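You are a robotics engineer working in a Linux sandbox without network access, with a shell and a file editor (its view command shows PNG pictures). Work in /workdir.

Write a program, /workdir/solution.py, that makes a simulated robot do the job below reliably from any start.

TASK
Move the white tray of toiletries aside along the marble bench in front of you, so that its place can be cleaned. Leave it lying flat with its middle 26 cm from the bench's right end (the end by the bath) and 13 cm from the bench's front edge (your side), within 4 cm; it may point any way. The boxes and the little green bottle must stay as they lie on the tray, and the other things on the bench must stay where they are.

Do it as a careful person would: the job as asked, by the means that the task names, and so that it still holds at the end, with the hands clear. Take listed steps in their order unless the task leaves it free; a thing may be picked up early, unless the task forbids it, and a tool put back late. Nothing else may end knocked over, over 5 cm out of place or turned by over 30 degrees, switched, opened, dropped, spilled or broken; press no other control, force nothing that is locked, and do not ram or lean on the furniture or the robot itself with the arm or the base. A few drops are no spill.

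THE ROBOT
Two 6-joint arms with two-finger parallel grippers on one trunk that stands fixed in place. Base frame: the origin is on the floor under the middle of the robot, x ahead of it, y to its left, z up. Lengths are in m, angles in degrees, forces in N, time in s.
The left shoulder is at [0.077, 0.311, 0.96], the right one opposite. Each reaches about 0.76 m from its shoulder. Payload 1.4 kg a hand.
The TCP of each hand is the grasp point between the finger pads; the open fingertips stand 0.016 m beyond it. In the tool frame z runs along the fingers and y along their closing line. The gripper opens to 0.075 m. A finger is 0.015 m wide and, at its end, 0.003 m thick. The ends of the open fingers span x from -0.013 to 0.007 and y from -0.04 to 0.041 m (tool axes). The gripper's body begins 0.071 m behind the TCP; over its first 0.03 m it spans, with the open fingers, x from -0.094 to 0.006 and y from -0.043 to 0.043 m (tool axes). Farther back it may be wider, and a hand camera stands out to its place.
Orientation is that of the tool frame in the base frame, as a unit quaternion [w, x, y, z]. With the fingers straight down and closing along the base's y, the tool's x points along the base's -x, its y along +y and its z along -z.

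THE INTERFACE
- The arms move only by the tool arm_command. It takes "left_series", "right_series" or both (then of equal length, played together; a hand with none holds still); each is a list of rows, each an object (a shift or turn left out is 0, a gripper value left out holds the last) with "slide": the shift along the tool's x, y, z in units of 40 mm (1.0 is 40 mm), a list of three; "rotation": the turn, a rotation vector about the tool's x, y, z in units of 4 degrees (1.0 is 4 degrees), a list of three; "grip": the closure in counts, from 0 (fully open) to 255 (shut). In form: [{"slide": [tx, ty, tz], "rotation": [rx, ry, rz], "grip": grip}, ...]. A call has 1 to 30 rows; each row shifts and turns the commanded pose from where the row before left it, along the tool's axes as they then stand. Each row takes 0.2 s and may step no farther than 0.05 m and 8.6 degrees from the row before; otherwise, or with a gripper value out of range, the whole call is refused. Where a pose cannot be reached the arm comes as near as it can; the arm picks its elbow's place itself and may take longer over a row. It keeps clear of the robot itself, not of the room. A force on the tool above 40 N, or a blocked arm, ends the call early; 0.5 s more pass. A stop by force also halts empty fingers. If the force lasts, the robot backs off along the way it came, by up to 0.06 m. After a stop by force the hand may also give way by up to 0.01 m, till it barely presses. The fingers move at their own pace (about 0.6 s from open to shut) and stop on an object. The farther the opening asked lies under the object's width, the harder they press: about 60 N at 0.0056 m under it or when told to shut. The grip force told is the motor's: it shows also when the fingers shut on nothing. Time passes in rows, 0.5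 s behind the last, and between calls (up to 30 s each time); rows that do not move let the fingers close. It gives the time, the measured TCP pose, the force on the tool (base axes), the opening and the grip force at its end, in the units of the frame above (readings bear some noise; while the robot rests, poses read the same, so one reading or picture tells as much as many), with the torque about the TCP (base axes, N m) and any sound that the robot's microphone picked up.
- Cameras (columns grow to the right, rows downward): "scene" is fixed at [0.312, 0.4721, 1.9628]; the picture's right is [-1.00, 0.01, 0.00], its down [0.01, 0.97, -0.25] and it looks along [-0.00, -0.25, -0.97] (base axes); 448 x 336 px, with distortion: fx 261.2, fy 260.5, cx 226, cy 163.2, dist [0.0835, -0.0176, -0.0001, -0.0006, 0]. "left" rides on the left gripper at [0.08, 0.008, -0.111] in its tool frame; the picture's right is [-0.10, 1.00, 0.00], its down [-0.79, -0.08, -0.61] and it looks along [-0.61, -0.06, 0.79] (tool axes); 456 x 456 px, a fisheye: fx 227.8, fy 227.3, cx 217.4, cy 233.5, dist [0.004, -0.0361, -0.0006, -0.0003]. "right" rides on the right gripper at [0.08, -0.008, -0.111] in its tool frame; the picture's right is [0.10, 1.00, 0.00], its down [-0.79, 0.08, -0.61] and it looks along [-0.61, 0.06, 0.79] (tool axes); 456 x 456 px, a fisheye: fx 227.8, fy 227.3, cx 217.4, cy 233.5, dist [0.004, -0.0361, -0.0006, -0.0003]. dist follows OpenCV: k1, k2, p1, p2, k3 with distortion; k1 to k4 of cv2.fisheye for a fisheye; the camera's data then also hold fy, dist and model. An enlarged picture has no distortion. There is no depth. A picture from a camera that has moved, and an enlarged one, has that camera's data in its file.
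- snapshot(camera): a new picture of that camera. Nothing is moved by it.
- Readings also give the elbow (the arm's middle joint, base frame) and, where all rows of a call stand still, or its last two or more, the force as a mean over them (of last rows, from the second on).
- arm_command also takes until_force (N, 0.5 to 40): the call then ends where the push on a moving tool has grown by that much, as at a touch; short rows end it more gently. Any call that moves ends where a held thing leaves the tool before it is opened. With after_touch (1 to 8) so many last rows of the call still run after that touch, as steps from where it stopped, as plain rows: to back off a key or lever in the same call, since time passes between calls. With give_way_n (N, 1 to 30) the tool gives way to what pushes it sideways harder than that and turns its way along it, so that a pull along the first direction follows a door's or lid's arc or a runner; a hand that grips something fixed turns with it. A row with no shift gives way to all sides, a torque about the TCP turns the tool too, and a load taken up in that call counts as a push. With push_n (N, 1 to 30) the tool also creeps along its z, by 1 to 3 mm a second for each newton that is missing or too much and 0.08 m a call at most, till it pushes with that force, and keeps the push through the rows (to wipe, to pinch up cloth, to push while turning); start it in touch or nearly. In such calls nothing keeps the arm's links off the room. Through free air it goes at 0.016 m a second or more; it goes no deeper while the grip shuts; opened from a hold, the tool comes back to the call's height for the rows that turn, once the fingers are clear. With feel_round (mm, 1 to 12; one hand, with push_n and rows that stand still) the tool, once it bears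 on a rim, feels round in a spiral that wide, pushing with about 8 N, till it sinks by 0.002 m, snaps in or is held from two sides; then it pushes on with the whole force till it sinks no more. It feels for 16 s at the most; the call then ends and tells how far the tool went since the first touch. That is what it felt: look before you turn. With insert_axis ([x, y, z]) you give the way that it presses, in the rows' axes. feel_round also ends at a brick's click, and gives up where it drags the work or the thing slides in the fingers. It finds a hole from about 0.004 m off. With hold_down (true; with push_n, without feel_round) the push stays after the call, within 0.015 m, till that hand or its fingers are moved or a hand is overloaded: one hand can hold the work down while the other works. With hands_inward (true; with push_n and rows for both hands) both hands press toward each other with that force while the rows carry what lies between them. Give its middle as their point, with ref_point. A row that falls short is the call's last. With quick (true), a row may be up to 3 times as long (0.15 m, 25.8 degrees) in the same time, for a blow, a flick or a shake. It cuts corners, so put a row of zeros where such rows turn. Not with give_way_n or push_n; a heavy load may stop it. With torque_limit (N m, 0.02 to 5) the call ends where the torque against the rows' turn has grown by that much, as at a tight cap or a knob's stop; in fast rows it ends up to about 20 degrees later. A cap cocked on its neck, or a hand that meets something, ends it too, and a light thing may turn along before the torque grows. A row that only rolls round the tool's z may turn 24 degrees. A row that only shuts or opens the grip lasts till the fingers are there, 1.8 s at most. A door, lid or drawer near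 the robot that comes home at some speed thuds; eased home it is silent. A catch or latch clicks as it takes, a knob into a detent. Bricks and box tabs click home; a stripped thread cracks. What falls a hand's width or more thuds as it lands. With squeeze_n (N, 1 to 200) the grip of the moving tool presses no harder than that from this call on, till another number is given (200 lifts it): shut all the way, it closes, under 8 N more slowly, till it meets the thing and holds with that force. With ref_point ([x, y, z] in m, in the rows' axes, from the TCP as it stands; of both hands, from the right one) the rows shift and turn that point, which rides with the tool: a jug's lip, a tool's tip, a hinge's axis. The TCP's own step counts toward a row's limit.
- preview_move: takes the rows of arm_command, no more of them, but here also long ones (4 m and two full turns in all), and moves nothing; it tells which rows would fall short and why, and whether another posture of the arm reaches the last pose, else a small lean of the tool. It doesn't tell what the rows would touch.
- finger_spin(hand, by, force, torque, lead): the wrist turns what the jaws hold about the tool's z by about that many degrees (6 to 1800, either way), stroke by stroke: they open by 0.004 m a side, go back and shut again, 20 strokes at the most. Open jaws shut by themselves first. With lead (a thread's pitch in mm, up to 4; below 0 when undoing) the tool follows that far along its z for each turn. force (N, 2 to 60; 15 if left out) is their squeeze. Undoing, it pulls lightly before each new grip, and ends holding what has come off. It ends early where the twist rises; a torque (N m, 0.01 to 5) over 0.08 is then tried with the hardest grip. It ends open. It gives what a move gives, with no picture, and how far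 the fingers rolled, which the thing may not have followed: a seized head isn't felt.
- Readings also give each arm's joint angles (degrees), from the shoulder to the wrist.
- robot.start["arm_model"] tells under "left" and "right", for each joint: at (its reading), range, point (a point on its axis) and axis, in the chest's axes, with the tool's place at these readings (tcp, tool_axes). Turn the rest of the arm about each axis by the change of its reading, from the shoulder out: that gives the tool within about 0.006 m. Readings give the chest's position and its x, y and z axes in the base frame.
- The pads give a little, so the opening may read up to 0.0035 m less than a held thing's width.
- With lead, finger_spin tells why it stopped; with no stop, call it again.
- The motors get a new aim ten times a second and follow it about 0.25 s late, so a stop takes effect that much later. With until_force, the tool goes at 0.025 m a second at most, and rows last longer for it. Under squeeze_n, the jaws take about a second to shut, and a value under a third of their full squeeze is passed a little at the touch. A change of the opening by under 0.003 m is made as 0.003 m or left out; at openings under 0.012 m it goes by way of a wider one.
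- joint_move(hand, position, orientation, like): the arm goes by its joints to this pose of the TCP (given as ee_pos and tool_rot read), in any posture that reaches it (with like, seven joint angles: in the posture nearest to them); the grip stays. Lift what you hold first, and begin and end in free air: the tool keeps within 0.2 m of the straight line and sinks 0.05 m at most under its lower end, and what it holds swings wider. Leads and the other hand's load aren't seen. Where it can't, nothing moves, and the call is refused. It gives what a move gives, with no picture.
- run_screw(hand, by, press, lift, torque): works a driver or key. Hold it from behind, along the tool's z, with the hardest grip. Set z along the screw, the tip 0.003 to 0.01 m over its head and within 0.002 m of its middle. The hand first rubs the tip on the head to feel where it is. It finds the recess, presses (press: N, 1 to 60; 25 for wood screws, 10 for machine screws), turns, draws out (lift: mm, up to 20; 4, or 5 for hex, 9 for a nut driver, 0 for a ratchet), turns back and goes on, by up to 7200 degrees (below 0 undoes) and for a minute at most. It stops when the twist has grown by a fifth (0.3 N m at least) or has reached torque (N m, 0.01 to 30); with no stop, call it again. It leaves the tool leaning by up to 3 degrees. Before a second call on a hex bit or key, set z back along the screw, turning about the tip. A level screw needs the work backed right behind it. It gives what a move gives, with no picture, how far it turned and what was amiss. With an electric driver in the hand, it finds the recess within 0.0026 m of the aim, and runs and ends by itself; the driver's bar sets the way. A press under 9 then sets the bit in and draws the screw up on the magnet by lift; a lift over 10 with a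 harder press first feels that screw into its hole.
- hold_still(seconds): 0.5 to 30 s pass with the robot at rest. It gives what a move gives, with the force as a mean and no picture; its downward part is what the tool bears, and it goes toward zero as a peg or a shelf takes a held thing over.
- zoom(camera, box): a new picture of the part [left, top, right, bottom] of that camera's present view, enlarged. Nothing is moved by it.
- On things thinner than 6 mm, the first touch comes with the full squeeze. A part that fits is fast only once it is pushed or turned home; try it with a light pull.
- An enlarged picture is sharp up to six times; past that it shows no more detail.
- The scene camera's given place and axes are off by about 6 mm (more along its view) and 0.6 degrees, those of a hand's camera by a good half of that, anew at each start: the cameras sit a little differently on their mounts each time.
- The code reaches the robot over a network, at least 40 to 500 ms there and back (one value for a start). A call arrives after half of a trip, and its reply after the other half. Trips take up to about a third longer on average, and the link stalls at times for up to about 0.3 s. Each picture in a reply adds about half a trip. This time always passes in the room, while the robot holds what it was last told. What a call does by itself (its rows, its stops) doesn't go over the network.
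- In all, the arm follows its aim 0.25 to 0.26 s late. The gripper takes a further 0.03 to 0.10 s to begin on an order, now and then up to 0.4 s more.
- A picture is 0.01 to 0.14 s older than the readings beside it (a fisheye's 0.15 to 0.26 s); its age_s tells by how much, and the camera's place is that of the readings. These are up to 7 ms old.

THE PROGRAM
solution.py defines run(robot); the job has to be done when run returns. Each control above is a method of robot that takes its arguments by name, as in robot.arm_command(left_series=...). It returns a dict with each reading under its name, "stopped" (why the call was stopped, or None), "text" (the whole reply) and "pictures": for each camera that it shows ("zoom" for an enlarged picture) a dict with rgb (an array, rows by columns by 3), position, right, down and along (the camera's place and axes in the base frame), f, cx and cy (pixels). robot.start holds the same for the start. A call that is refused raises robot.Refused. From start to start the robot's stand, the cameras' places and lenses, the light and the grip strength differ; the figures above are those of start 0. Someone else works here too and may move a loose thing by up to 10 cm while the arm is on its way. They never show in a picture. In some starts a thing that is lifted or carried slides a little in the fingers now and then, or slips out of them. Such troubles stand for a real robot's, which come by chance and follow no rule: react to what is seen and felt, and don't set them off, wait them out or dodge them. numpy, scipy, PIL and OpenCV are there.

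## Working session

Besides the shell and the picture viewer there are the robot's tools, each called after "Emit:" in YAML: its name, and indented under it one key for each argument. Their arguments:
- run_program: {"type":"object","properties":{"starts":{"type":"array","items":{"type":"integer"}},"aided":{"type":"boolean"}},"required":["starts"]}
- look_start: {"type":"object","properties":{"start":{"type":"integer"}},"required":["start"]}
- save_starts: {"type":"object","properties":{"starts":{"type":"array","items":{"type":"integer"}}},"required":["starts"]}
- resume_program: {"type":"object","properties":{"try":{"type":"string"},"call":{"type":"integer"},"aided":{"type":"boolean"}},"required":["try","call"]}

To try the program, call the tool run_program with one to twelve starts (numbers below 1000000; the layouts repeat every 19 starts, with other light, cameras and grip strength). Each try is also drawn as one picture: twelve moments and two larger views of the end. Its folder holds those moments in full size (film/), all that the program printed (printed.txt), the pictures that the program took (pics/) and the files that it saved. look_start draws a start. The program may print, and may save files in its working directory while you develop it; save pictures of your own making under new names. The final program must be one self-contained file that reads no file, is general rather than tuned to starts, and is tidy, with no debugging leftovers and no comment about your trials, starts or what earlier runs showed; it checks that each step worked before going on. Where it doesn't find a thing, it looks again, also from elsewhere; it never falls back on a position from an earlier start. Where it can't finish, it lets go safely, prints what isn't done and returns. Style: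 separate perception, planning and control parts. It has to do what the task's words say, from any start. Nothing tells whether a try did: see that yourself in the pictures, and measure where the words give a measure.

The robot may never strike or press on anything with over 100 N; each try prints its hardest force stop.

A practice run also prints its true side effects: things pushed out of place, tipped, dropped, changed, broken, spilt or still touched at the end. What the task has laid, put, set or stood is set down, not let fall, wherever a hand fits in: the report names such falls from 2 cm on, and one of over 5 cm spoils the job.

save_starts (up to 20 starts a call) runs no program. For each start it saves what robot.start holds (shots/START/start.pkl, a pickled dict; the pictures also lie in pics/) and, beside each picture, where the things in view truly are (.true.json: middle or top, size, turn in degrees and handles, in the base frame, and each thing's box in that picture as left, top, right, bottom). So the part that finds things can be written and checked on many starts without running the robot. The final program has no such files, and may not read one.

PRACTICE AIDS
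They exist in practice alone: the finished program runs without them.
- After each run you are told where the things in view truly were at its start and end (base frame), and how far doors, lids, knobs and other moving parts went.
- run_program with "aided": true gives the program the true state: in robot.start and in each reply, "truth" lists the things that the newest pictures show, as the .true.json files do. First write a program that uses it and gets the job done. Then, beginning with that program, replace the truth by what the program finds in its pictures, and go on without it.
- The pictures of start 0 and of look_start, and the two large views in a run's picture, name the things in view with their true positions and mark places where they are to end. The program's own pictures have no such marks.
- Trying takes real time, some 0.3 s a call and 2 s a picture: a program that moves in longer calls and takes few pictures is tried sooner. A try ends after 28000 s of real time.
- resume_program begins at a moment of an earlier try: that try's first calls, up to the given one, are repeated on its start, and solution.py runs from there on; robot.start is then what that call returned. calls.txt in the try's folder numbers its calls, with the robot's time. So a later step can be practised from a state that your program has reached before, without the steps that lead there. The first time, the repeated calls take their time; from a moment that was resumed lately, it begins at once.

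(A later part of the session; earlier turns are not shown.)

View /workdir/dev/t.png

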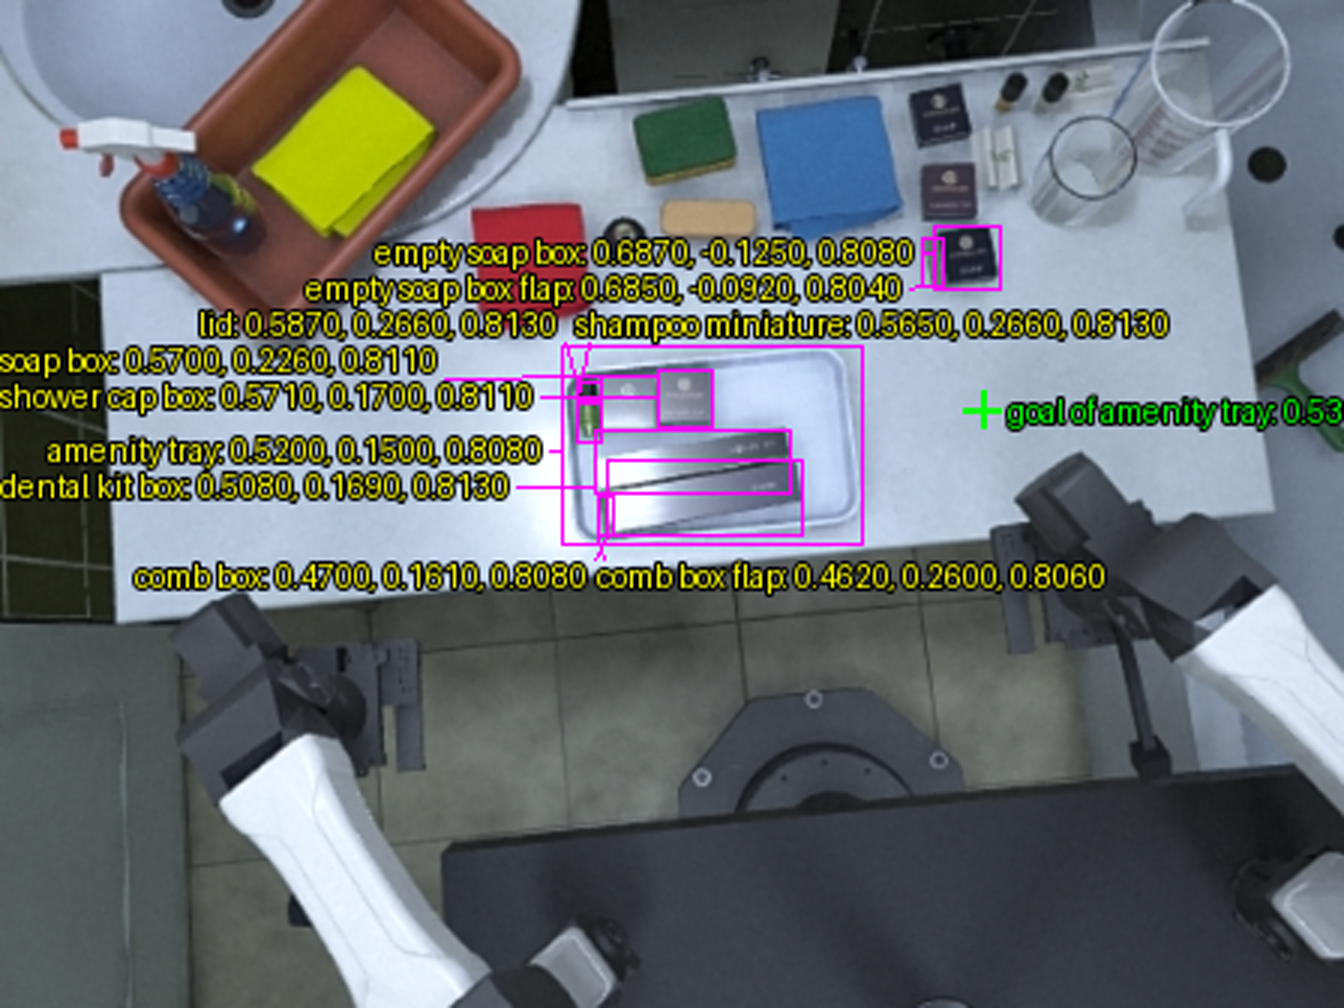

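```bash
cd /workdir; cat > solution.py <<'E'
import numpy as np, pickle
from scipy.spatial.transform import Rotation as Rot
def pose(r,h):
    q=r[h+'_tool_rot']; return np.array(r[h+'_ee_pos']),Rot.from_quat([q[1],q[2],q[3],q[0]])
def rows(p0,R0,p1,R1,step=0.03,grip=None):
    n=int(max(1,np.ceil(np.linalg.norm(p1-p0)/step),np.ceil(np.degrees((R0.inv()*R1).magnitude())/7)))
    rv=(R0.inv()*R1).as_rotvec()/n; out=[]; R=R0
    for i in range(n):
        d={'slide':list(R.inv().apply((p1-p0)/n)/0.04),'rotation':list(np.degrees(rv)/4)}
        if grip is not None: d['grip']=grip
        out.append(d); R=R*Rot.from_rotvec(rv)
    return out
DOWN=Rot.from_matrix([[-1,0,0],[0,1,0],[0,0,-1]])
def run(robot):
    log=[]
    s=robot.start
    tray=[t for t in s['truth'] if t['name']=='amenity tray'][0] if isinstance(s['truth'],list) else None
    print(type(s['truth']), str(s['truth'])[:600])
    c=np.array([0.52,0.15,0.808])
    z=robot.zoom(camera='scene',box=[170,100,270,190]); log.append(z); print(z.keys(), {k:v for k,v in z['pictures']['zoom'].items() if k!='rgb'}, z['pictures']['zoom']['rgb'].shape, z['text'])
    r=s
    for tgt in ([0.52,0.008,0.95],[0.52,0.008,0.88],[0.52,0.008,0.85]):
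        p,R=pose(r,'right')
        r=robot.arm_command(right_series=rows(p,R,np.array(tgt),DOWN)); log.append(r)
        print(tgt,r['text'],list(r['pictures']))
        r=robot.arm_command(right_series=[{}]*2); log.append(r)
        print('still',r['right_ee_pos'],r['right_tool_rot'],r['right_ft_force'],r['t'])
    z=robot.zoom(camera='right',box=[150,170,330,350]); log.append(z)
    z=robot.snapshot(camera='right'); log.append(z);print(z['text'])
    z=robot.zoom(camera='scene',box=[170,100,270,190]); log.append(z)
    pickle.dump(log,open('log.pkl','wb'))
E
```

```text
(no output)
```

Emit:
run_program:
  starts: [5]
  aided: true

```text
start 5: the program ran to its end; ended at 7 s after 10 calls; force stops 0; side effects: none; picture: runs/003_start5/film.png
truly, at the start (base frame, m): amenity tray middle [0.52, 0.15, 0.808], turned -90.0 degrees; front strip top [0.528, 0.172, 0.8], turned -90.0 degrees; comb box flap middle [0.462, 0.26, 0.806], turned to 62.0 degrees (shut 0.0, open 88.0); comb box middle [0.47, 0.161, 0.808], turned -86.0 degrees; dental kit box middle [0.508, 0.169, 0.813], turned -86.0 degrees; shampoo miniature middle [0.565, 0.266, 0.813], turned -90.0 degrees; empty soap box middle [0.687, -0.125, 0.808], turned -87.0 degrees; empty soap box flap middle [0.685, -0.092, 0.804], turned to 62.0 degrees (shut 0.0, open 88.0); lid middle [0.587, 0.266, 0.813], turned -90.0 degrees; shower cap box middle [0.571, 0.17, 0.811], turned -95.0 degrees; soap box middle [0.57, 0.226, 0.811], turned -95.0 degrees
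truly, at the end (base frame, m): amenity tray middle [0.52, 0.15, 0.808], turned -90.0 degrees; front strip top [0.528, 0.172, 0.8], turned -90.0 degrees; comb box middle [0.47, 0.161, 0.808], turned -86.0 degrees; dental kit box middle [0.508, 0.169, 0.813], turned -86.0 degrees; shower cap box middle [0.571, 0.17, 0.811], turned -95.0 degrees; empty soap box flap middle [0.685, -0.092, 0.804], turned to 62.0 degrees (shut 0.0, open 88.0); empty soap box middle [0.687, -0.125, 0.808], turned -87.0 degrees; shower cap box flap middle [0.573, 0.197, 0.811], turned to 0.0 degrees (shut 0.0, open 88.0); comb box flap middle [0.462, 0.26, 0.806], turned to 62.0 degrees (shut 0.0, open 88.0); soap box middle [0.57, 0.226, 0.811], turned -95.0 degrees; dental kit box flap middle [0.5, 0.264, 0.813], turned to 0.0 degrees (shut 0.0, open 88.0); soap box flap middle [0.572, 0.253, 0.811], turned to -0.0 degrees (shut 0.0, open 88.0); shower cap box flap middle [0.757, -0.088, 0.808], turned to 0.0 degrees (shut 0.0, open 88.0); shower cap box middle [0.755, -0.115, 0.808], turned -94.0 degrees; shampoo miniature middle [0.565, 0.266, 0.813], turned -90.0 degrees; lid middle [0.587, 0.266, 0.813], turned -90.0 degrees
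truly, parts that move: comb box flap turns from 0 (shut) to 88 (open) degrees: 62 at the start, 62 to 62 on the way, 62 at the end; empty soap box flap turns from 0 (shut) to 88 (open) degrees: 62 at the start, 62 to 62 on the way, 62 at the end; dental kit box flap turns from 0 (shut) to 88 (open) degrees: 0 at the start, 0 to 0 on the way, 0 at the end; soap box flap turns from 0 (shut) to 88 (open) degrees: -0 at the start, -0 to -0 on the way, -0 at the end; shower cap box flap turns from 0 (shut) to 88 (open) degrees: 0 at the start, 0 to 0 on the way, 0 at the end; shower cap box flap turns from 0 (shut) to 88 (open) degrees: 0 at the start, 0 to 0 on the way, 0 at the end; shower cap box flap turns from 0 (shut) to 88 (open) degrees: 0 at the start, 0 to 0 on the way, 0 at the end
.1
right_joint angles: [31.2, 42.0, 0.0, 49.7, 87.6, 89.8, 31.2]
right_elbow: [0.228, -0.198, 1.1561]
right hand out of reach, approached as far as the arm can: row 4 (row 4: joint 4 at its end (1 is at the shoulder); short by 0.007 m and 0.0 degrees)
right joints allow a turn about the tool's z of: [80.0, -10.0]
chest position: [0.0002, -0.0002, 0.9598]
chest axes: [[1.0, 0.0, 0.0], [0.0, 1.0, 0.0], [0.0, 0.0, 1.0]] []
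still [0.3969, -0.0684, 0.9683] [0.004, 0.0, 1.0, 0.004] [-1.7, 0.8, 0.5] 2.8
[0.52, 0.008, 0.88] t: 3.6
left_ee_pos: [0.26, 0.4677, 0.9786]
left_tool_rot: [-0.001, -0.001, 1.0, 0.005]
left_ft_force: [-0.9, 0.3, 0.1]
left_torque: [-0.02, 0.02, -0.02]
left_width: 0.075
left_grip_force: 0.0
left_joint angles: [-34.2, 5.0, 0.0, 99.7, 75.0, 90.5, -34.1]
left_elbow: [0.095, 0.324, 1.223]
right_ee_pos: [0.4085, -0.0615, 0.957]
right_tool_rot: [0.005, 0.0, 1.0, 0.005]
right_ft_force: [-0.3, 1.2, 1.0]
right_torque: [-0.04, 0.03, -0.01]
right_width: 0.075
right_grip_force: 0.0
right_joint angles: [31.2, 45.9, 0.0, 45.5, 87.8, 89.8, 31.2]
right_elbow: [0.2392, -0.191, 1.1438]
right hand out of reach, approached as far as the arm can: row 1 (row 1: joint 4 at its end (1 is at the shoulder); short by 0.01 m and 0.0 degrees)
right joints allow a turn about the tool's z of: [80.0, -10.0]
chest position: [0.0002, -0.0002, 0.9598]
chest axes: [[1.0, 0.0, 0.0], [0.0, 1.0, 0.0], [0.0, 0.0, 1.0]] []
still [0.4086, -0.0616, 0.9569] [0.005, 0.0, 1.0, 0.005] [-1.4, -0.5, -0.1] 4.6
[0.52, 0.008, 0.85] t: 5.4
left_ee_pos: [0.26, 0.4677, 0.9786]
left_tool_rot: [-0.001, -0.001, 1.0, 0.005]
left_ft_force: [-0.1, 0.0, 0.0]
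left_torque: [0.02, 0.01, 0.0]
left_width: 0.075
left_grip_force: 0.0
left_joint angles: [-34.2, 5.0, 0.0, 99.7, 75.0, 90.5, -34.1]
left_elbow: [0.095, 0.324, 1.223]
right_ee_pos: [0.4192, -0.0543, 0.9442]
right_tool_rot: [0.005, 0.0, 1.0, 0.005]
right_ft_force: [0.1, 0.4, 0.1]
right_torque: [-0.07, 0.05, -0.04]
right_width: 0.075
right_grip_force: 0.2
right_joint angles: [31.3, 50.1, 0.0, 41.0, 88.1, 89.8, 31.3]
right_elbow: [0.2499, -0.185, 1.129]
right hand out of reach, approached as far as the arm can: row 1 (row 1: joint 4 at its end (1 is at the shoulder); short by 0.01 m and 0.0 degrees)
right joints allow a turn about the tool's z of: [80.0, -10.0]
chest position: [0.0002, -0.0002, 0.9598]
chest axes: [[1.0, 0.0, 0.0], [0.0, 1.0, 0.0], [0.0, 0.0, 1.0]] []
still [0.4193, -0.0544, 0.9441] [0.005, 0.0, 1.0, 0.005] [-2.7, -1.0, -0.5] 6.5
taken
```

```bash
cd /workdir; ls -R runs/003_start5 | head -50; head -c 2500 runs/003_start5/printed.txt; cat runs/003_start5/calls.txt
```

```text
runs/003_start5:
calls.txt
film
film.png
log.pkl
pics
printed.txt
solution.py

runs/003_start5/film:
00_0s.png
01_0s.png
02_0s.png
03_5s.png
04_5s.png
05_5s.png
06_5s.png
07_5s.png
08_5s.png
09_7s.png
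10_7s.png
11_7s.png

runs/003_start5/pics:
000_left.json
000_left.png
000_right.json
000_right.png
000_scene.json
000_scene.png
001_zoom.json
001_zoom.png
009_zoom.json
009_zoom.png
010_right.json
010_right.png
011_zoom.json
011_zoom.png
<class 'list'> [{'name': 'amenity tray', 'centre': [0.52, 0.15, 0.808], 'size': [0.284, 0.178, 0.016], 'yaw': -90.0, 'tilt': 0, 'foot_top_z': [0.8, 0.816]}, {'name': 'front strip', 'top': [0.528, 0.172, 0.8], 'size': [1.11, 0.25], 'yaw': -90.0}, {'name': 'comb box flap', 'centre': [0.462, 0.26, 0.806], 'handles': [[0.462, 0.264, 0.808]], 'moves': 'turns', 'axis': [-1.0, -0.07, 0.0], 'pivot': [0.463, 0.256, 0.804], 'now': 62.0, 'shut_open': [0.0, 88.0]}, {'name': 'comb box', 'centre': [0.47, 0.161, 0.808], 'size': [0.19, 0.04, 0.011], 'yaw': -86.0, 'tilt': 0, 'foot_top_z': [0.803, 0.814]}, {'name': 'dental ki
dict_keys(['stopped', 'text', '3.70 times; it has an f, cx and cy of its own', 'truth', 'pictures']) {'position': array([0.3363, 0.1983, 2.006 ]), 'right': array([-0.0931, -0.9957,  0.    ]), 'down': array([-0.9888,  0.0925, -0.1172]), 'along': array([ 0.1167, -0.0109, -0.9931]), 'f': 1485.9, 'cx': 246.0, 'cy': 233.6, 'age_s': 0.016} (333, 448, 3) 3.70 times; it has an f, cx and cy of its own
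[0.52, 0.008, 0.95] t: 1.8
left_ee_pos: [0.26, 0.4677, 0.9786]
left_tool_rot: [-0.001, -0.001, 1.0, 0.005]
left_ft_force: [0.1, 0.3, -0.4]
left_torque: [0.01, 0.02, 0.0]
left_width: 0.075
left_grip_force: 0.0
left_joint angles: [-34.2, 5.0, 0.0, 99.7, 75.0, 90.5, -34.1]
left_elbow: [0.095, 0.324, 1.223]
right_ee_pos: [0.3969, -0.0684, 0.9685]
right_tool_rot: [0.004, 0.0, 1.0, 0.004]
right_ft_force: [4.2, 2.8, 2.7]
right_torque: [-0.05, 0.07, -0.02]
right_width: 0.075
right_grip_force: 0.1
right_joint angles: [31.2, 42.0, 0.0, 49.7, 87.6, 89.8, 31.2]
right_elbow: [0.228, -0.198, 1.1561]
right hand out of reach, approached as far as the arm can: row 4 (row 4: joint 4 at its end (1 is at the shoulder); short by 0.007 m and 0.0 degrees)
right joints allow a turn about the tool's z of: [80.0, -10.0]
chest position: [0.0002, -0.0002, 0.9598]
chest axes: [[1.0, 0.0, 0.0], [0.0, 1.0, 0.0], [0.0, 0.0, 1.0]] []
still [0.3969, -0.0684, 0.9683] [0.004, 0.0, 1.0, 0.004] [-1.7, 0.8, 0.5] 2.8
[0.52, 0.008, 0.88] t: 3.6
left_ee_pos: [0.26, 0.4677, 0.9786]
left_tool_rot: [-0.001, -0.001, 1.0, 0.005]
left_ft_force: [-0.9, 0.3, 0.1]
left_torque: [-0.02, 0.02, -0.02]
left_width: 0.075
left_grip_force: 0.0
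left_joint angles: [-34.2, 5.0, 0.0, 99.7, 75.0, 90.5, -34.1]
left_elbow: [0.095, 0.324, 1.223]
right_ee_pos: [0.4085, -0.0615, 0.957]
right_tool_rot: [0.005, 0.0, 1.0, 0.005]
right_ft_force: [-0.3, 1.2, 1.0]
right_torque: [-0.04, 0.03, -0.01]
right_width: 0.075
right_grip_force: 0.1 0.1 s zoom
2 1.8 s arm_command
3 2.8 s arm_command
4 3.6 s arm_command
5 4.6 s arm_command
6 5.4 s arm_command
7 6.5 s arm_command
8 6.5 s zoom
9 6.7 s snapshot
10 6.9 s zoom
```

View /workdir/runs/003_start5/pics/001_zoom.png

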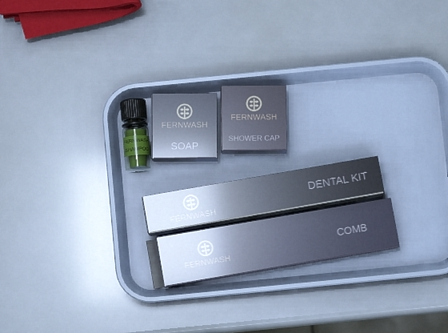

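View /workdir/runs/003_start5/pics/010_right.png

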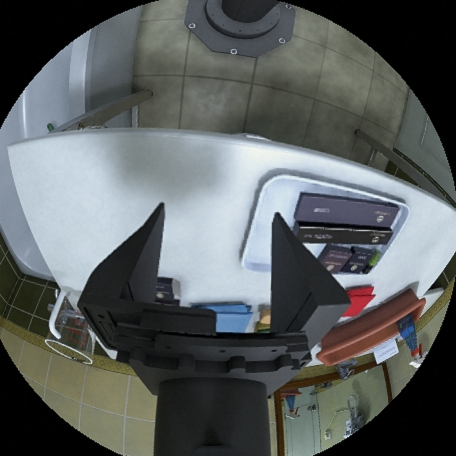

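View /workdir/runs/003_start5/film.png

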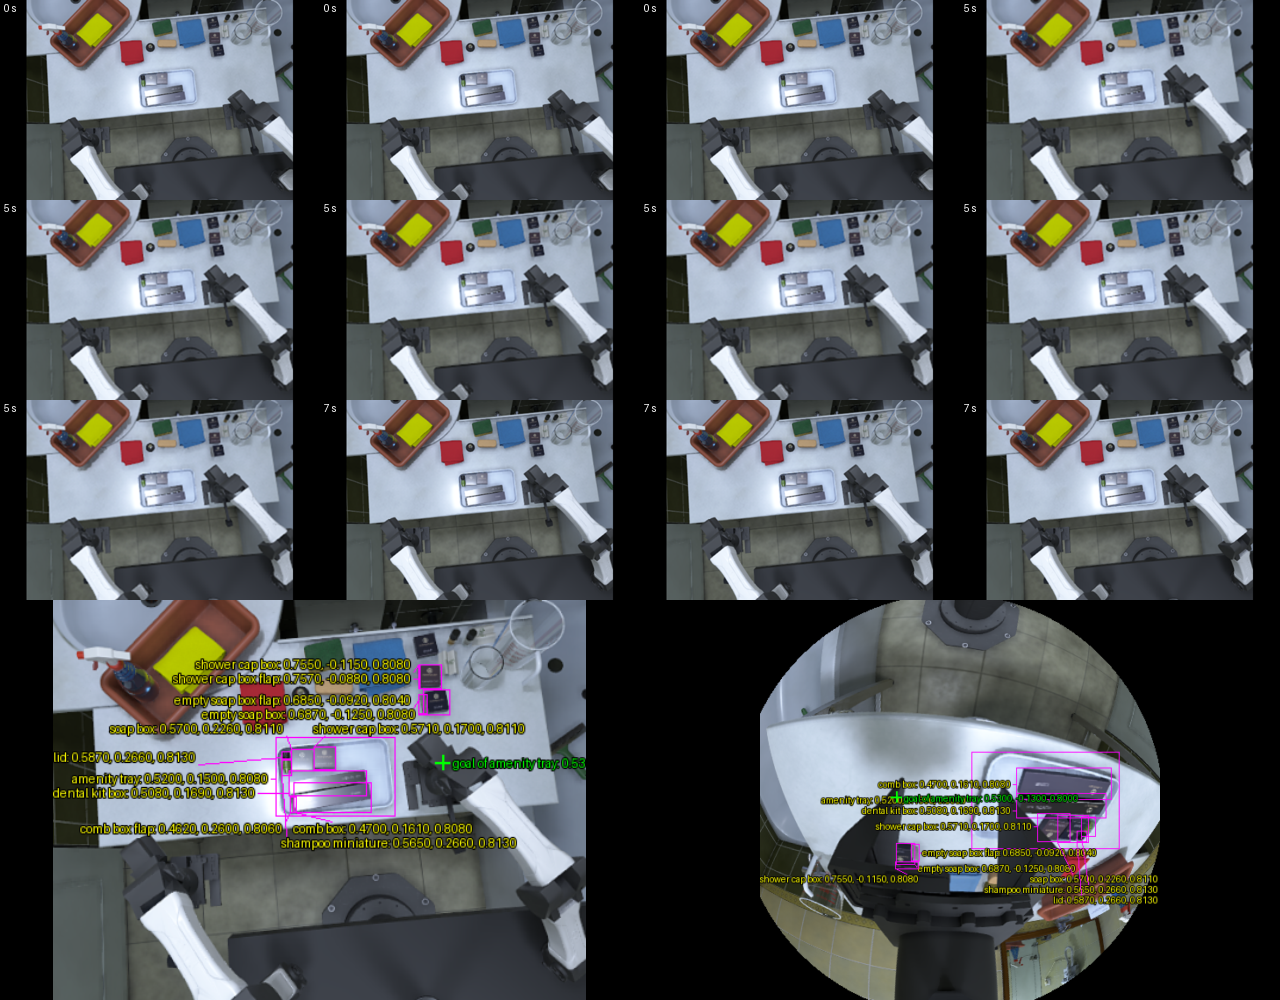

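```bash
cd /workdir; cat > dev/kin.py <<'E'
import pickle,numpy as np
from scipy.spatial.transform import Rotation as Rot
from scipy.optimize import least_squares
class Arm:
    def __init__(s,start,h):
        m=start['arm_model'][h]; s.at=np.array(m['at']); s.rng=np.array(m['range']); s.pt=np.array(m['point']); s.ax=np.array(m['axis'])
        s.tcp=np.array(m['tcp']); s.R=np.array(m['tool_axes']).T; s.c=np.array(start['chest position']); s.free=[0,1,3,4,5,6]
    def fk(s,q,full=False):
        R=np.eye(3); t=np.zeros(3); pts=[]
        for i in range(7):
            pts.append(R@s.pt[i]+t+s.c)
            if i==2: continue
            Ri=Rot.from_rotvec(s.ax[i]/np.linalg.norm(s.ax[i])*np.radians(q[i]-s.at[i])).as_matrix()
            t=R@(s.pt[i]-Ri@s.pt[i])+t; R=R@Ri
        return (R@s.tcp+t+s.c,R@s.R)+((np.array(pts),) if full else ())
    def ik(s,p,R,q0=None):
        q0=s.at.copy() if q0 is None else q0.copy()
        def f(x):
            q=q0.copy(); q[s.free]=x; P,Q=s.fk(q)
            return np.r_[(P-p)*10,Rot.from_matrix(Q@R.T).as_rotvec()]
        r=least_squares(f,q0[s.free]); q=q0.copy(); q[s.free]=r.x
        return q,r.cost
DOWN=np.array([[-1,0,0],[0,1,0],[0,0,-1.]])
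if __name__=='__main__':
    st=pickle.load(open('shots/5/start.pkl','rb')); A=Arm(st,'right')
    np.set_printoptions(precision=1,suppress=True,linewidth=150)
    for p in ([0.52,0.008,0.82],[0.52,0.008,0.90],[0.56,0.1,0.82],[0.56,0.1,0.9],[0.53,-0.272,0.82],[0.48,-0.272,0.82],[0.42,-0.272,0.82],[0.53,-0.272,0.92]):
        print(p)
        for a,b in ((0,0),(15,0),(25,0),(35,0),(45,0),(15,15),(25,15),(35,15),(25,25)):
            R=Rot.from_euler('x',b,degrees=True).as_matrix()@Rot.from_euler('y',-a,degrees=True).as_matrix()@DOWN
            q,c=A.ik(np.array(p),R); pts=A.fk(q,True)[2]
            print('  ',a,b,q,'%.0e'%c,'OK' if c<1e-8 and np.all((q>=A.rng[:,0]-1e-6)&(q<=A.rng[:,1]+1e-6)) else '--', np.round(pts[5]*100))
E
python3 dev/kin.py
```

```text
[0.52, 0.008, 0.82]
   0 0 [31.3 78.7  0.  13.8 74.6 89.9 32.6] 3e-02 -- [ 56.   0. 100.]
   15 0 [33.9 78.5  0.  13.8 72.9 98.3 32.9] 9e-04 -- [ 54.   2. 100.]
   25 0 [ 35.7  61.3   0.   48.8  49.1 104.3  33. ] 4e-20 OK [ 52.   3. 100.]
   35 0 [ 37.6  52.2   0.   68.9  29.8 110.5  32.2] 1e-15 OK [ 49.   3. 100.]
   45 0 [ 39.5  47.    0.   83.2  12.1 116.8  30.3] 4e-15 OK [46.  3. 99.]
   15 15 [29.9 62.   0.  48.3 49.3 84.9 32.8] 2e-19 OK [ 55.  -2. 100.]
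   25 15 [31.6 51.8  0.  69.1 30.2 91.2 34.6] 9e-16 OK [ 52.  -2. 100.]
   35 15 [33.6 45.7  0.  83.6 13.7 98.1 35.7] 5e-16 OK [ 49.  -2. 100.]
   25 25 [28.9 48.4  0.  78.8 18.8 82.4 36.8] 8e-16 OK [ 52.  -5. 100.]
[0.52, 0.008, 0.9]
   0 0 [31.2 70.   0.  13.8 79.  89.6 33. ] 5e-02 -- [ 54.  -1. 108.]
   15 0 [33.8 69.7  0.  13.8 77.3 98.2 32.7] 8e-03 -- [ 53.   1. 108.]
   25 0 [ 35.7  65.    0.   23.4  70.9 104.3  33. ] 1e-16 OK [ 52.   3. 108.]
   35 0 [ 37.6  48.4   0.   57.4  45.2 110.5  32.2] 4e-19 OK [ 49.   3. 108.]
   45 0 [ 39.5  40.7   0.   75.1  26.6 116.8  30.3] 4e-16 OK [ 46.   3. 107.]
   15 15 [29.9 65.6  0.  22.9 71.  84.9 32.8] 1e-15 OK [ 55.  -2. 108.]
   25 15 [31.6 48.1  0.  57.5 45.6 91.2 34.6] 9e-19 OK [ 52.  -2. 108.]
   35 15 [33.6 39.7  0.  74.9 28.4 98.1 35.7] 3e-18 OK [ 49.  -2. 108.]
   25 25 [28.9 42.9  0.  69.7 33.4 82.4 36.8] 3e-19 OK [ 52.  -5. 108.]
[0.56, 0.1, 0.82]
   0 0 [36.3 80.8  0.  13.8 56.  90.3 39.5] 2e-01 -- [ 54.   5. 100.]
   15 0 [38.7 80.7  0.  13.8 54.  99.2 36.8] 7e-02 -- [ 53.   8. 100.]
   25 0 [ 40.4  81.    0.   13.8  52.4 105.4  35.6] 3e-02 -- [ 52.   9. 100.]
   35 0 [ 42.2  81.5   0.   13.8  50.4 112.1  34.8] 7e-03 -- [ 51.  11. 100.]
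   45 0 [ 44.1  82.3   0.   13.8  48.1 119.4  34.4] 2e-06 -- [50. 12. 99.]
   15 15 [35.5 81.3  0.  13.8 52.3 87.5 39.9] 3e-02 -- [ 55.   5. 100.]
   25 15 [37.2 81.1  0.  13.8 51.4 94.1 39.8] 5e-03 -- [ 54.   7. 100.]
   35 15 [ 39.1  72.6   0.   31.9  39.4 101.4  40.2] 2e-21 OK [ 53.   8. 100.]
   25 25 [35.  81.7  0.  13.8 49.9 85.9 41.9] 3e-07 -- [ 56.   5. 100.]
[0.56, 0.1, 0.9]
   0 0 [36.1 72.8  0.  13.8 60.2 90.  40. ] 2e-01 -- [ 53.   5. 107.]
   15 0 [38.7 72.7  0.  13.8 58.2 99.3 36.6] 1e-01 -- [ 52.   7. 108.]
   25 0 [ 40.5  72.9   0.   13.8  56.6 105.5  35. ] 5e-02 -- [ 51.   8. 108.]
   35 0 [ 42.2  73.4   0.   13.8  54.8 112.1  33.8] 2e-02 -- [ 50.  10. 107.]
   45 0 [ 44.   74.1   0.   13.8  52.6 119.   32.9] 2e-03 -- [ 49.  11. 107.]
   15 15 [35.5 73.2  0.  13.8 56.8 87.4 40.5] 4e-02 -- [ 54.   4. 107.]
   25 15 [37.2 73.   0.  13.8 55.8 94.1 40. ] 1e-02 -- [ 53.   6. 108.]
   35 15 [ 39.1  73.1   0.   13.8  54.6 101.3  40. ] 1e-03 -- [ 52.   7. 108.]
   25 25 [35.  73.5  0.  13.8 54.6 86.1 42.6] 2e-03 -- [ 54.   4. 107.]
[0.53, -0.272, 0.82]
   0 0 [ 3.1 66.7  0.  38.  75.3 90.   3.1] 5e-18 OK [ 61. -27.  99.]
   15 0 [ 3.4 46.4  0.  75.4 43.2 90.9  3.3] 7e-21 OK [ 57. -27. 100.]
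   25 0 [ 3.7 38.   0.  91.9 25.1 91.5  3.3] 9e-24 OK [ 54. -27. 101.]
   35 0 [  3.9  32.    0.  105.8   7.2  92.3   3.2] 4e-24 OK [ 50. -27. 100.]
   45 0 [  4.2  28.5   0.  117.7 -11.2  93.    3. ] 7e-23 OK [ 47. -27. 100.]
   15 15 [-2.  46.7  0.  76.2 42.  75.   2. ] 4e-18 OK [ 57. -32. 100.]
   25 15 [-2.  38.4  0.  92.7 23.5 75.6  4.6] 1e-20 OK [ 54. -32. 100.]
   35 15 [ -1.9  32.5   0.  106.6   5.2  76.6   7.2] 9e-21 OK [ 50. -31. 100.]
   25 25 [-5.6 39.9  0.  92.7 22.4 65.   5.6] 3e-18 OK [ 54. -35.  99.]
[0.48, -0.272, 0.82]
   0 0 [ 3.5 50.   0.  69.7 60.3 90.   3.5] 5e-19 OK [ 56. -27.  99.]
   15 0 [ 3.8 35.8  0.  93.9 35.3 91.   3.7] 1e-24 OK [ 52. -27. 100.]
   25 0 [  4.1  28.6   0.  107.6  18.9  91.7   3.8] 2e-25 OK [ 49. -27. 101.]
   35 0 [  4.5  23.3   0.  119.9   1.9  92.6   3.7] 2e-24 OK [ 45. -27. 100.]
   45 0 [  4.8  20.4   0.  130.9 -16.2  93.4   3.4] 1e-21 OK [ 42. -27. 100.]
   15 15 [-2.2 36.2  0.  94.7 34.2 74.9  1.7] 1e-20 OK [ 52. -32. 100.]
   25 15 [ -2.3  29.1   0.  108.4  17.3  75.4   4.3] 8e-21 OK [ 49. -32. 100.]
   35 15 [ -2.2  23.9   0.  120.7  -0.1  76.5   6.9] 2e-19 OK [ 45. -32. 100.]
   25 25 [ -6.4  30.8   0.  108.3  16.2  64.7   4.9] 7e-18 OK [ 49. -35.  99.]
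[0.42, -0.272, 0.82]
   0 0 [ 4.  36.8  0.  93.  50.2 90.   4. ] 4e-24 OK [ 50. -27.  99.]
   15 0 [  4.5  24.4   0.  112.1  28.5  91.2   4.3] 4e-25 OK [ 46. -27. 100.]
   25 0 [  4.9  17.7   0.  123.9  13.5  92.1   4.4] 1e-23 OK [ 43. -27. 101.]
   35 0 [  5.4  12.7   0.  135.1  -2.6  93.1   4.4] 5e-21 OK [ 39. -27. 100.]
   45 0 [  5.9  10.2   0.  145.4 -20.4  94.2   4.2] 3e-17 OK [ 36. -27. 100.]
   15 15 [ -2.6  25.    0.  112.8  27.3  74.8   1.4] 1e-19 OK [ 46. -32. 100.]
   25 15 [ -2.7  18.3   0.  124.7  11.8  75.3   3.9] 4e-18 OK [ 43. -32. 100.]
   35 15 [ -2.6  13.4   0.  135.9  -4.8  76.2   6.6] 1e-15 OK [ 39. -32. 100.]
   25 25 [ -7.5  20.4   0.  124.5  10.8  64.2   3.7] 8e-15 OK [ 43. -35.  99.]
[0.53, -0.272, 0.92]
   0 0 [ 3.1 67.   0.  13.8 95.3 90.   3.2] 3e-03 -- [ 60. -27. 109.]
   15 0 [ 3.4 42.7  0.  58.9 63.5 90.9  3.3] 3e-21 OK [ 57. -27. 110.]
   25 0 [ 3.7 31.6  0.  78.5 44.9 91.5  3.3] 1e-26 OK [ 54. -27. 111.]
   35 0 [ 3.9 23.2  0.  94.3 27.5 92.3  3.2] 5e-26 OK [ 50. -27. 110.]
   45 0 [  4.2  16.9   0.  108.   10.1  93.    3. ] 3e-23 OK [ 47. -27. 110.]
   15 15 [-2.  42.5  0.  60.6 61.9 75.   2. ] 7e-19 OK [ 57. -32. 110.]
   25 15 [-2.  31.6  0.  80.  43.1 75.6  4.6] 6e-25 OK [ 54. -32. 110.]
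   35 15 [-1.9 23.2  0.  95.7 25.4 76.6  7.2] 4e-25 OK [ 50. -31. 110.]
   25 25 [-5.6 32.4  0.  80.9 41.6 65.   5.6] 1e-22 OK [ 54. -35. 109.]
```

```bash
cd /workdir; cat > solution.py <<'E'
import numpy as np, pickle
from scipy.spatial.transform import Rotation as Rot
np.set_printoptions(precision=4,suppress=True,linewidth=150)
def pose(r,h):
    q=r[h+'_tool_rot']; return np.array(r[h+'_ee_pos']),Rot.from_quat([q[1],q[2],q[3],q[0]])
def rows(p0,R0,p1,R1,step=0.03,grip=None):
    n=int(max(1,np.ceil(np.linalg.norm(p1-p0)/step),np.ceil(np.degrees((R0.inv()*R1).magnitude())/7)))
    rv=(R0.inv()*R1).as_rotvec()/n; out=[]; R=R0
    for i in range(n):
        d={'slide':list(R.inv().apply((p1-p0)/n)/0.04),'rotation':list(np.degrees(rv)/4)}
        if grip is not None: d['grip']=grip
        out.append(d); R=R*Rot.from_rotvec(rv)
    return out
DOWN=Rot.from_matrix([[-1,0,0],[0,1,0],[0,0,-1]])
def lean(a,b): return Rot.from_euler('x',b,degrees=True)*Rot.from_euler('y',-a,degrees=True)*DOWN
def run(robot):
    log=[]; S={'r':robot.start}
    def tray(r):
        t=[t for t in r['truth'] if t['name']=='amenity tray']
        return t[0] if t else None
    def go(tgt,R1,step=0.03,grip=None,**k):
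        p,R=pose(S['r'],'right')
        r=robot.arm_command(right_series=rows(p,R,np.array(tgt),R1,step,grip),**k); S['r']=r; log.append(r)
        p,R=pose(r,'right')
        print('go',np.array(tgt),'err',(p-tgt)*1000,np.degrees((R*R1.inv()).as_rotvec()),'F',r['right_ft_force'],'w',r['right_width'],r['right_grip_force'],r['stopped'],r['t'],[l for l in r['text'].split('\n') if 'reach' in l or 'sound' in l])
    def look(zoom=True):
        z=robot.snapshot(camera='right'); log.append(z); print('   tray',tray(z))
        if zoom: z=robot.zoom(camera='right',box=[160,150,280,270]); log.append(z)
    def still(n=2,grip=None):
        r=robot.arm_command(right_series=[{} if grip is None else {'grip':grip}]*n); S['r']=r; log.append(r)
        print('still',r['right_ee_pos'],r['right_ft_force'],'w',r['right_width'],r['right_grip_force'],r['t'])
    c=np.array(tray(robot.start)['centre'])
    R=lean(30,15)
    g=c+[0,-0.139,0]; g[2]=0.82
    go([0.38,-0.08,0.96],R); still()
    go(g+[-0.02,-0.02,0.09],R); still(); look()
    c=np.array(tray(log[-2])['centre']); g=c+[0,-0.139,0]; g[2]=0.82
    go(g+[0,0,0.03],R,grip=140); still();go(g+[0,0,0.03],R); look()
    go(g+[0,0,-0.02],R,step=0.004,until_force=6); still(); look()
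    p,_=pose(S['r'],'right')
    go(p+[0,0,0.003],R); still(); look()
    still(4,grip=255); look()
    p,_=pose(S['r'],'right')
    go(p+[0.005,-0.14,0],R,step=0.012); look()
    go(p+[0.01,-0.28,0],R,step=0.012); look()
    still(4,grip=140); look()
    p,_=pose(S['r'],'right')
    go(p+[0,0,0.08],R); look(False)
    pickle.dump(log,open('log.pkl','wb'))
E
```

```text
(no output)
```

Emit:
run_program:
  starts: [5]
  aided: true

```text
start 5: the program ran to its end; ended at 26 s after 33 calls; force stops 0; side effects: none; picture: runs/004_start5/film.png
truly, at the start (base frame, m): amenity tray middle [0.52, 0.15, 0.808], turned -90.0 degrees; front strip top [0.528, 0.172, 0.8], turned -90.0 degrees; comb box flap middle [0.462, 0.26, 0.806], turned to 62.0 degrees (shut 0.0, open 88.0); comb box middle [0.47, 0.161, 0.808], turned -86.0 degrees; dental kit box middle [0.508, 0.169, 0.813], turned -86.0 degrees; shampoo miniature middle [0.565, 0.266, 0.813], turned -90.0 degrees; empty soap box middle [0.687, -0.125, 0.808], turned -87.0 degrees; empty soap box flap middle [0.685, -0.092, 0.804], turned to 62.0 degrees (shut 0.0, open 88.0); lid middle [0.587, 0.266, 0.813], turned -90.0 degrees; shower cap box middle [0.571, 0.17, 0.811], turned -95.0 degrees; soap box middle [0.57, 0.226, 0.811], turned -95.0 degrees
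truly, at the end (base frame, m): amenity tray middle [0.52, 0.15, 0.808], turned -90.0 degrees; front strip top [0.528, 0.172, 0.8], turned -90.0 degrees; tumbler middle [0.745, -0.23, 0.846], turned -90.0 degrees; empty soap box middle [0.687, -0.125, 0.808], turned -87.0 degrees; empty soap box flap middle [0.685, -0.092, 0.804], turned to 62.0 degrees (shut 0.0, open 88.0); measuring jug middle [0.776, -0.33, 0.873], turned 180.0 degrees; shower cap box middle [0.755, -0.115, 0.808], turned -94.0 degrees; soap wrapper middle [0.784, -0.169, 0.807], its own corners [[0.755, -0.145, 0.8], [0.754, -0.193, 0.8], [0.814, -0.194, 0.8], [0.815, -0.146, 0.8]], 70% lying open; shower cap box flap middle [0.757, -0.088, 0.808], turned to 0.0 degrees (shut 0.0, open 88.0); lid middle [0.835, -0.22, 0.849], turned -90.0 degrees; lotion miniature middle [0.835, -0.22, 0.827], turned -90.0 degrees; toilet roll on the holder middle [0.523, -0.27, 0.604], turned -90.0 degrees; lid middle [0.84, -0.18, 0.849], turned -90.0 degrees; comb box flap middle [0.462, 0.26, 0.806], turned to 62.0 degrees (shut 0.0, open 88.0); bath gel miniature middle [0.84, -0.18, 0.827], turned -90.0 degrees; soap wrapper middle [0.852, -0.261, 0.807], its own corners [[0.83, -0.293, 0.8], [0.879, -0.289, 0.8], [0.873, -0.229, 0.8], [0.825, -0.234, 0.8]], 69% lying open
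truly, parts that move: comb box flap turns from 0 (shut) to 88 (open) degrees: 62 at the start, 62 to 62 on the way, 62 at the end; empty soap box flap turns from 0 (shut) to 88 (open) degrees: 62 at the start, 62 to 62 on the way, 62 at the end; shower cap box flap turns from 0 (shut) to 88 (open) degrees: 0 at the start, 0 to 0 on the way, 0 at the end; soap box flap turns from 0 (shut) to 88 (open) degrees: 0 at the start, 0 to 0 on the way, 0 at the end
816]}
go [0.52  0.011 0.85 ] err [-0.7 -2.7 -1. ] [-0.6101  0.8492 -0.3176] F [-6.7, -5.1, -0.2] w 0.0339 0.2 None 6.9 []
still [0.5193, 0.0082, 0.849] [-4.2, -3.5, 0.0] w 0.0339 0.1 7.9
go [0.52  0.011 0.85 ] err [2.2 0.8 1.3] [ 0.1078 -0.2827 -0.0339] F [-4.6, -2.5, 1.2] w 0.0339 0.0 None 8.7 []
   tray {'name': 'amenity tray', 'centre': [0.52, 0.15, 0.808], 'size': [0.284, 0.178, 0.016], 'yaw': -90.0, 'tilt': 0, 'foot_top_z': [0.8, 0.816]}
go [0.52  0.011 0.8  ] err [ 3.   1.6 47.3] [ 0.334  -0.5394 -0.0079] F [0.4, -0.2, -0.6] w 0.0339 0.1 stopped in row 3 (right hand): the force on the tool changed by as much as was asked; the commanded pose now lies on the row's line, as far along as the tool got 10.2 []
still [0.5225, 0.0123, 0.8489] [0.1, -0.5, -1.2] w 0.0339 0.0 11.2
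   tray {'name': 'amenity tray', 'centre': [0.52, 0.15, 0.808], 'size': [0.284, 0.178, 0.016], 'yaw': -90.0, 'tilt': 0, 'foot_top_z': [0.8, 0.816]}
go [0.5225 0.0123 0.8519] err [ 0.  -0.5  1.3] [-0.1107  0.1934 -0.0311] F [-0.7, -0.4, -0.5] w 0.0339 0.0 None 12.4 []
still [0.5222, 0.0122, 0.8531] [-3.6, -2.5, -0.5] w 0.0339 0.1 13.4
   tray {'name': 'amenity tray', 'centre': [0.52, 0.15, 0.808], 'size': [0.284, 0.178, 0.016], 'yaw': -90.0, 'tilt': 0, 'foot_top_z': [0.8, 0.816]}
still [0.5221, 0.0123, 0.8533] [-3.8, -2.7, -0.6] w 0.0 44.4 15.3
   tray {'name': 'amenity tray', 'centre': [0.52, 0.15, 0.808], 'size': [0.284, 0.178, 0.016], 'yaw': -90.0, 'tilt': 0, 'foot_top_z': [0.8, 0.816]}
go [ 0.5271 -0.1277  0.8533] err [-1.   2.3 -5. ] [-0.5362  1.0792 -0.1456] F [5.4, 1.2, 0.5] w 0.0 45.0 None 18.6 []
   tray {'name': 'amenity tray', 'centre': [0.52, 0.15, 0.808], 'size': [0.284, 0.178, 0.016], 'yaw': -90.0, 'tilt': 0, 'foot_top_z': [0.8, 0.816]}
go [ 0.5321 -0.2677  0.8533] err [ 0.9 -0.1 -2.2] [ 0.5749 -0.5942  0.4095] F [1.4, -0.2, -1.5] w 0.0 44.5 None 22.1 []
   tray {'name': 'amenity tray', 'centre': [0.52, 0.15, 0.808], 'size': [0.284, 0.178, 0.016], 'yaw': -90.0, 'tilt': 0, 'foot_top_z': [0.8, 0.816]}
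still [0.5328, -0.268, 0.8511] [2.6, 0.7, -2.3] w 0.0341 0.1 24.0
   tray {'name': 'amenity tray', 'centre': [0.52, 0.15, 0.808], 'size': [0.284, 0.178, 0.016], 'yaw': -90.0, 'tilt': 0, 'foot_top_z': [0.8, 0.816]}
go [ 0.5328 -0.268   0.9311] err [-0.2 -1.1 -2.7] [0.2988 0.1634 0.1962] F [-1.8, 0.6, -3.8] w 0.0341 0.2 None 25.5 []
   tray {'name': 'amenity tray', 'centre': [0.52, 0.15, 0.808], 'size': [0.284, 0.178, 0.016], 'yaw': -90.0, 'tilt': 0, 'foot_top_z': [0.8, 0.816]}
```

```bash
cd /workdir; head -c 1500 runs/004_start5/printed.txt; ls runs/004_start5/pics/*.png; cat > dev/sheet.py <<'E'
import sys,cv2,numpy as np
out=sys.argv[1]; cols=int(sys.argv[2]); ims=[]
for f in sys.argv[3:]:
    a=cv2.imread(f); c=np.zeros((456,456,3),np.uint8); s=min(456/a.shape[0],456/a.shape[1]); a=cv2.resize(a,None,fx=s,fy=s) if s<1 else a; c[:a.shape[0],:a.shape[1]]=a[:456,:456]
    cv2.putText(c,f.split('/')[-1][:14],(3,14),0,0.5,(0,255,255),1); ims.append(c)
while len(ims)%cols: ims.append(np.zeros_like(ims[0]))
cv2.imwrite(out,np.vstack([np.hstack(ims[i:i+cols]) for i in range(0,len(ims),cols)]))
E
cd runs/004_start5/pics; python3 ../../../dev/sheet.py ../../../dev/t.png 3 $(ls 0*_right.png 0*_zoom.png | sort | sed -n '2,5p;10,11p')
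```

```text
go [ 0.38 -0.08  0.96] err [ 0.9 -2.2 -1.9] [-0.369   0.794   0.0998] F [5.7, 3.3, 2.1] w 0.075 0.1 None 1.7 []
still [0.3806, -0.0813, 0.9581] [3.9, 1.5, 0.9] w 0.075 0.1 2.7
go [ 0.5   -0.009  0.91 ] err [-1.  1.  8.] [ 0.5817 -1.0007 -0.1204] F [-8.6, -4.9, -1.3] w 0.075 0.0 None 4.3 []
still [0.4991, -0.0079, 0.9181] [-5.4, -2.5, -0.7] w 0.075 0.1 5.3
   tray {'name': 'amenity tray', 'centre': [0.52, 0.15, 0.808], 'size': [0.284, 0.178, 0.016], 'yaw': -90.0, 'tilt': 0, 'foot_top_z': [0.8, 0.816]}
go [0.52  0.011 0.85 ] err [-0.7 -2.7 -1. ] [-0.6101  0.8492 -0.3176] F [-6.7, -5.1, -0.2] w 0.0339 0.2 None 6.9 []
still [0.5193, 0.0082, 0.849] [-4.2, -3.5, 0.0] w 0.0339 0.1 7.9
go [0.52  0.011 0.85 ] err [2.2 0.8 1.3] [ 0.1078 -0.2827 -0.0339] F [-4.6, -2.5, 1.2] w 0.0339 0.0 None 8.7 []
   tray {'name': 'amenity tray', 'centre': [0.52, 0.15, 0.808], 'size': [0.284, 0.178, 0.016], 'yaw': -90.0, 'tilt': 0, 'foot_top_z': [0.8, 0.816]}
go [0.52  0.011 0.8  ] err [ 3.   1.6 47.3] [ 0.334  -0.5394 -0.0079] F [0.4, -0.2, -0.6] w 0.0339 0.1 stopped in row 3 (right hand): the force on the tool changed by as much as was asked; the commanded pose now lies on the row's line, as far along as the tool got 10.2 []
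still [0.5225, 0.0123, 0.8489] [0.1, -0.5, -1.2] w 0.0339 0.0 11.2
   tray {'name': 'amenity tray', 'centre': [0.52, 0.15, 0.808], 'size': [0.284, 0.178, 0.016], 'yaw': -90.0, 'tilt': 0, 'foot_top_z': [0.8, 0.816]}
go [0.5225 0.0123 0.8519] err [ 0.  -0.5  1.3] [-0.1107  0.1934 -runs/004_start5/pics/000_left.png
runs/004_start5/pics/000_right.png
runs/004_start5/pics/000_scene.png
runs/004_start5/pics/006_right.png
runs/004_start5/pics/007_zoom.png
runs/004_start5/pics/011_right.png
runs/004_start5/pics/012_zoom.png
runs/004_start5/pics/016_right.png
runs/004_start5/pics/017_zoom.png
runs/004_start5/pics/020_right.png
runs/004_start5/pics/021_zoom.png
runs/004_start5/pics/023_right.png
runs/004_start5/pics/024_zoom.png
runs/004_start5/pics/027_right.png
runs/004_start5/pics/028_zoom.png
runs/004_start5/pics/030_right.png
runs/004_start5/pics/031_zoom.png
runs/004_start5/pics/034_right.png
runs/004_start5/pics/035_zoom.png
runs/004_start5/pics/037_right.png
```

View /workdir/dev/t.png

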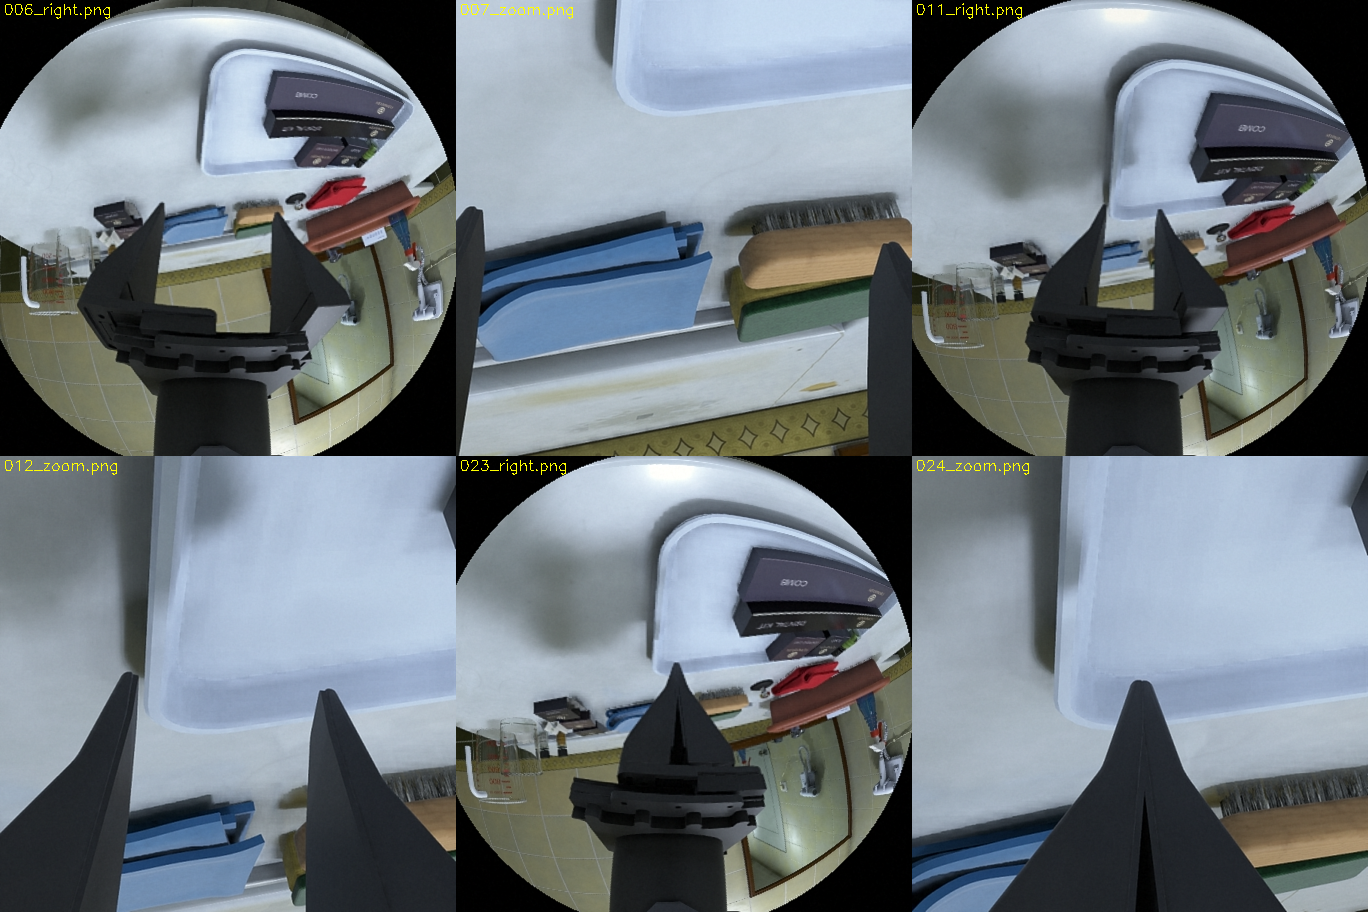

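```bash
cd /workdir; python3 - <<'E'
s=open('solution.py').read()
i=s.index("    go(g+[0,0,0.03],R,grip=140)")
s=s[:i]+'''    ax=R.apply([0,0,1])
    go(g-ax*0.03+[0,-0.004,0],R,grip=120); look()
    for k in range(3):
        r=robot.arm_command(right_series=[{}]*10,push_n=4); S['r']=r; log.append(r)
        print('push',r['right_ee_pos'],r['right_ft_force'],r['stopped'],r['t'],r['text'].split('right_elbow')[1][:300].replace('\\n',' | '))
    look()
    p,_=pose(S['r'],'right')
    go(p+[0,0,0.003],R); still(); look()
    still(4,grip=255); look()
    p,_=pose(S['r'],'right')
    go(p+[0.005,-0.14,0],R,step=0.012); look()
    go(p+[0.01,-0.28,0],R,step=0.012); look()
    still(4,grip=140); look()
    p,_=pose(S['r'],'right')
    go(p+[0,0,0.08],R); look(False)
    pickle.dump(log,open('log.pkl','wb'))
'''
s=s.replace("print('   tray',tray(z))","print('   tray',[(t['name'][:5],t['centre'],t['yaw'],t['tilt'],t['foot_top_z']) for t in z['truth'] if t['name'] in('amenity tray','shampoo miniature')])")
open('solution.py','w').write(s)
E
```

```text
(no output)
```

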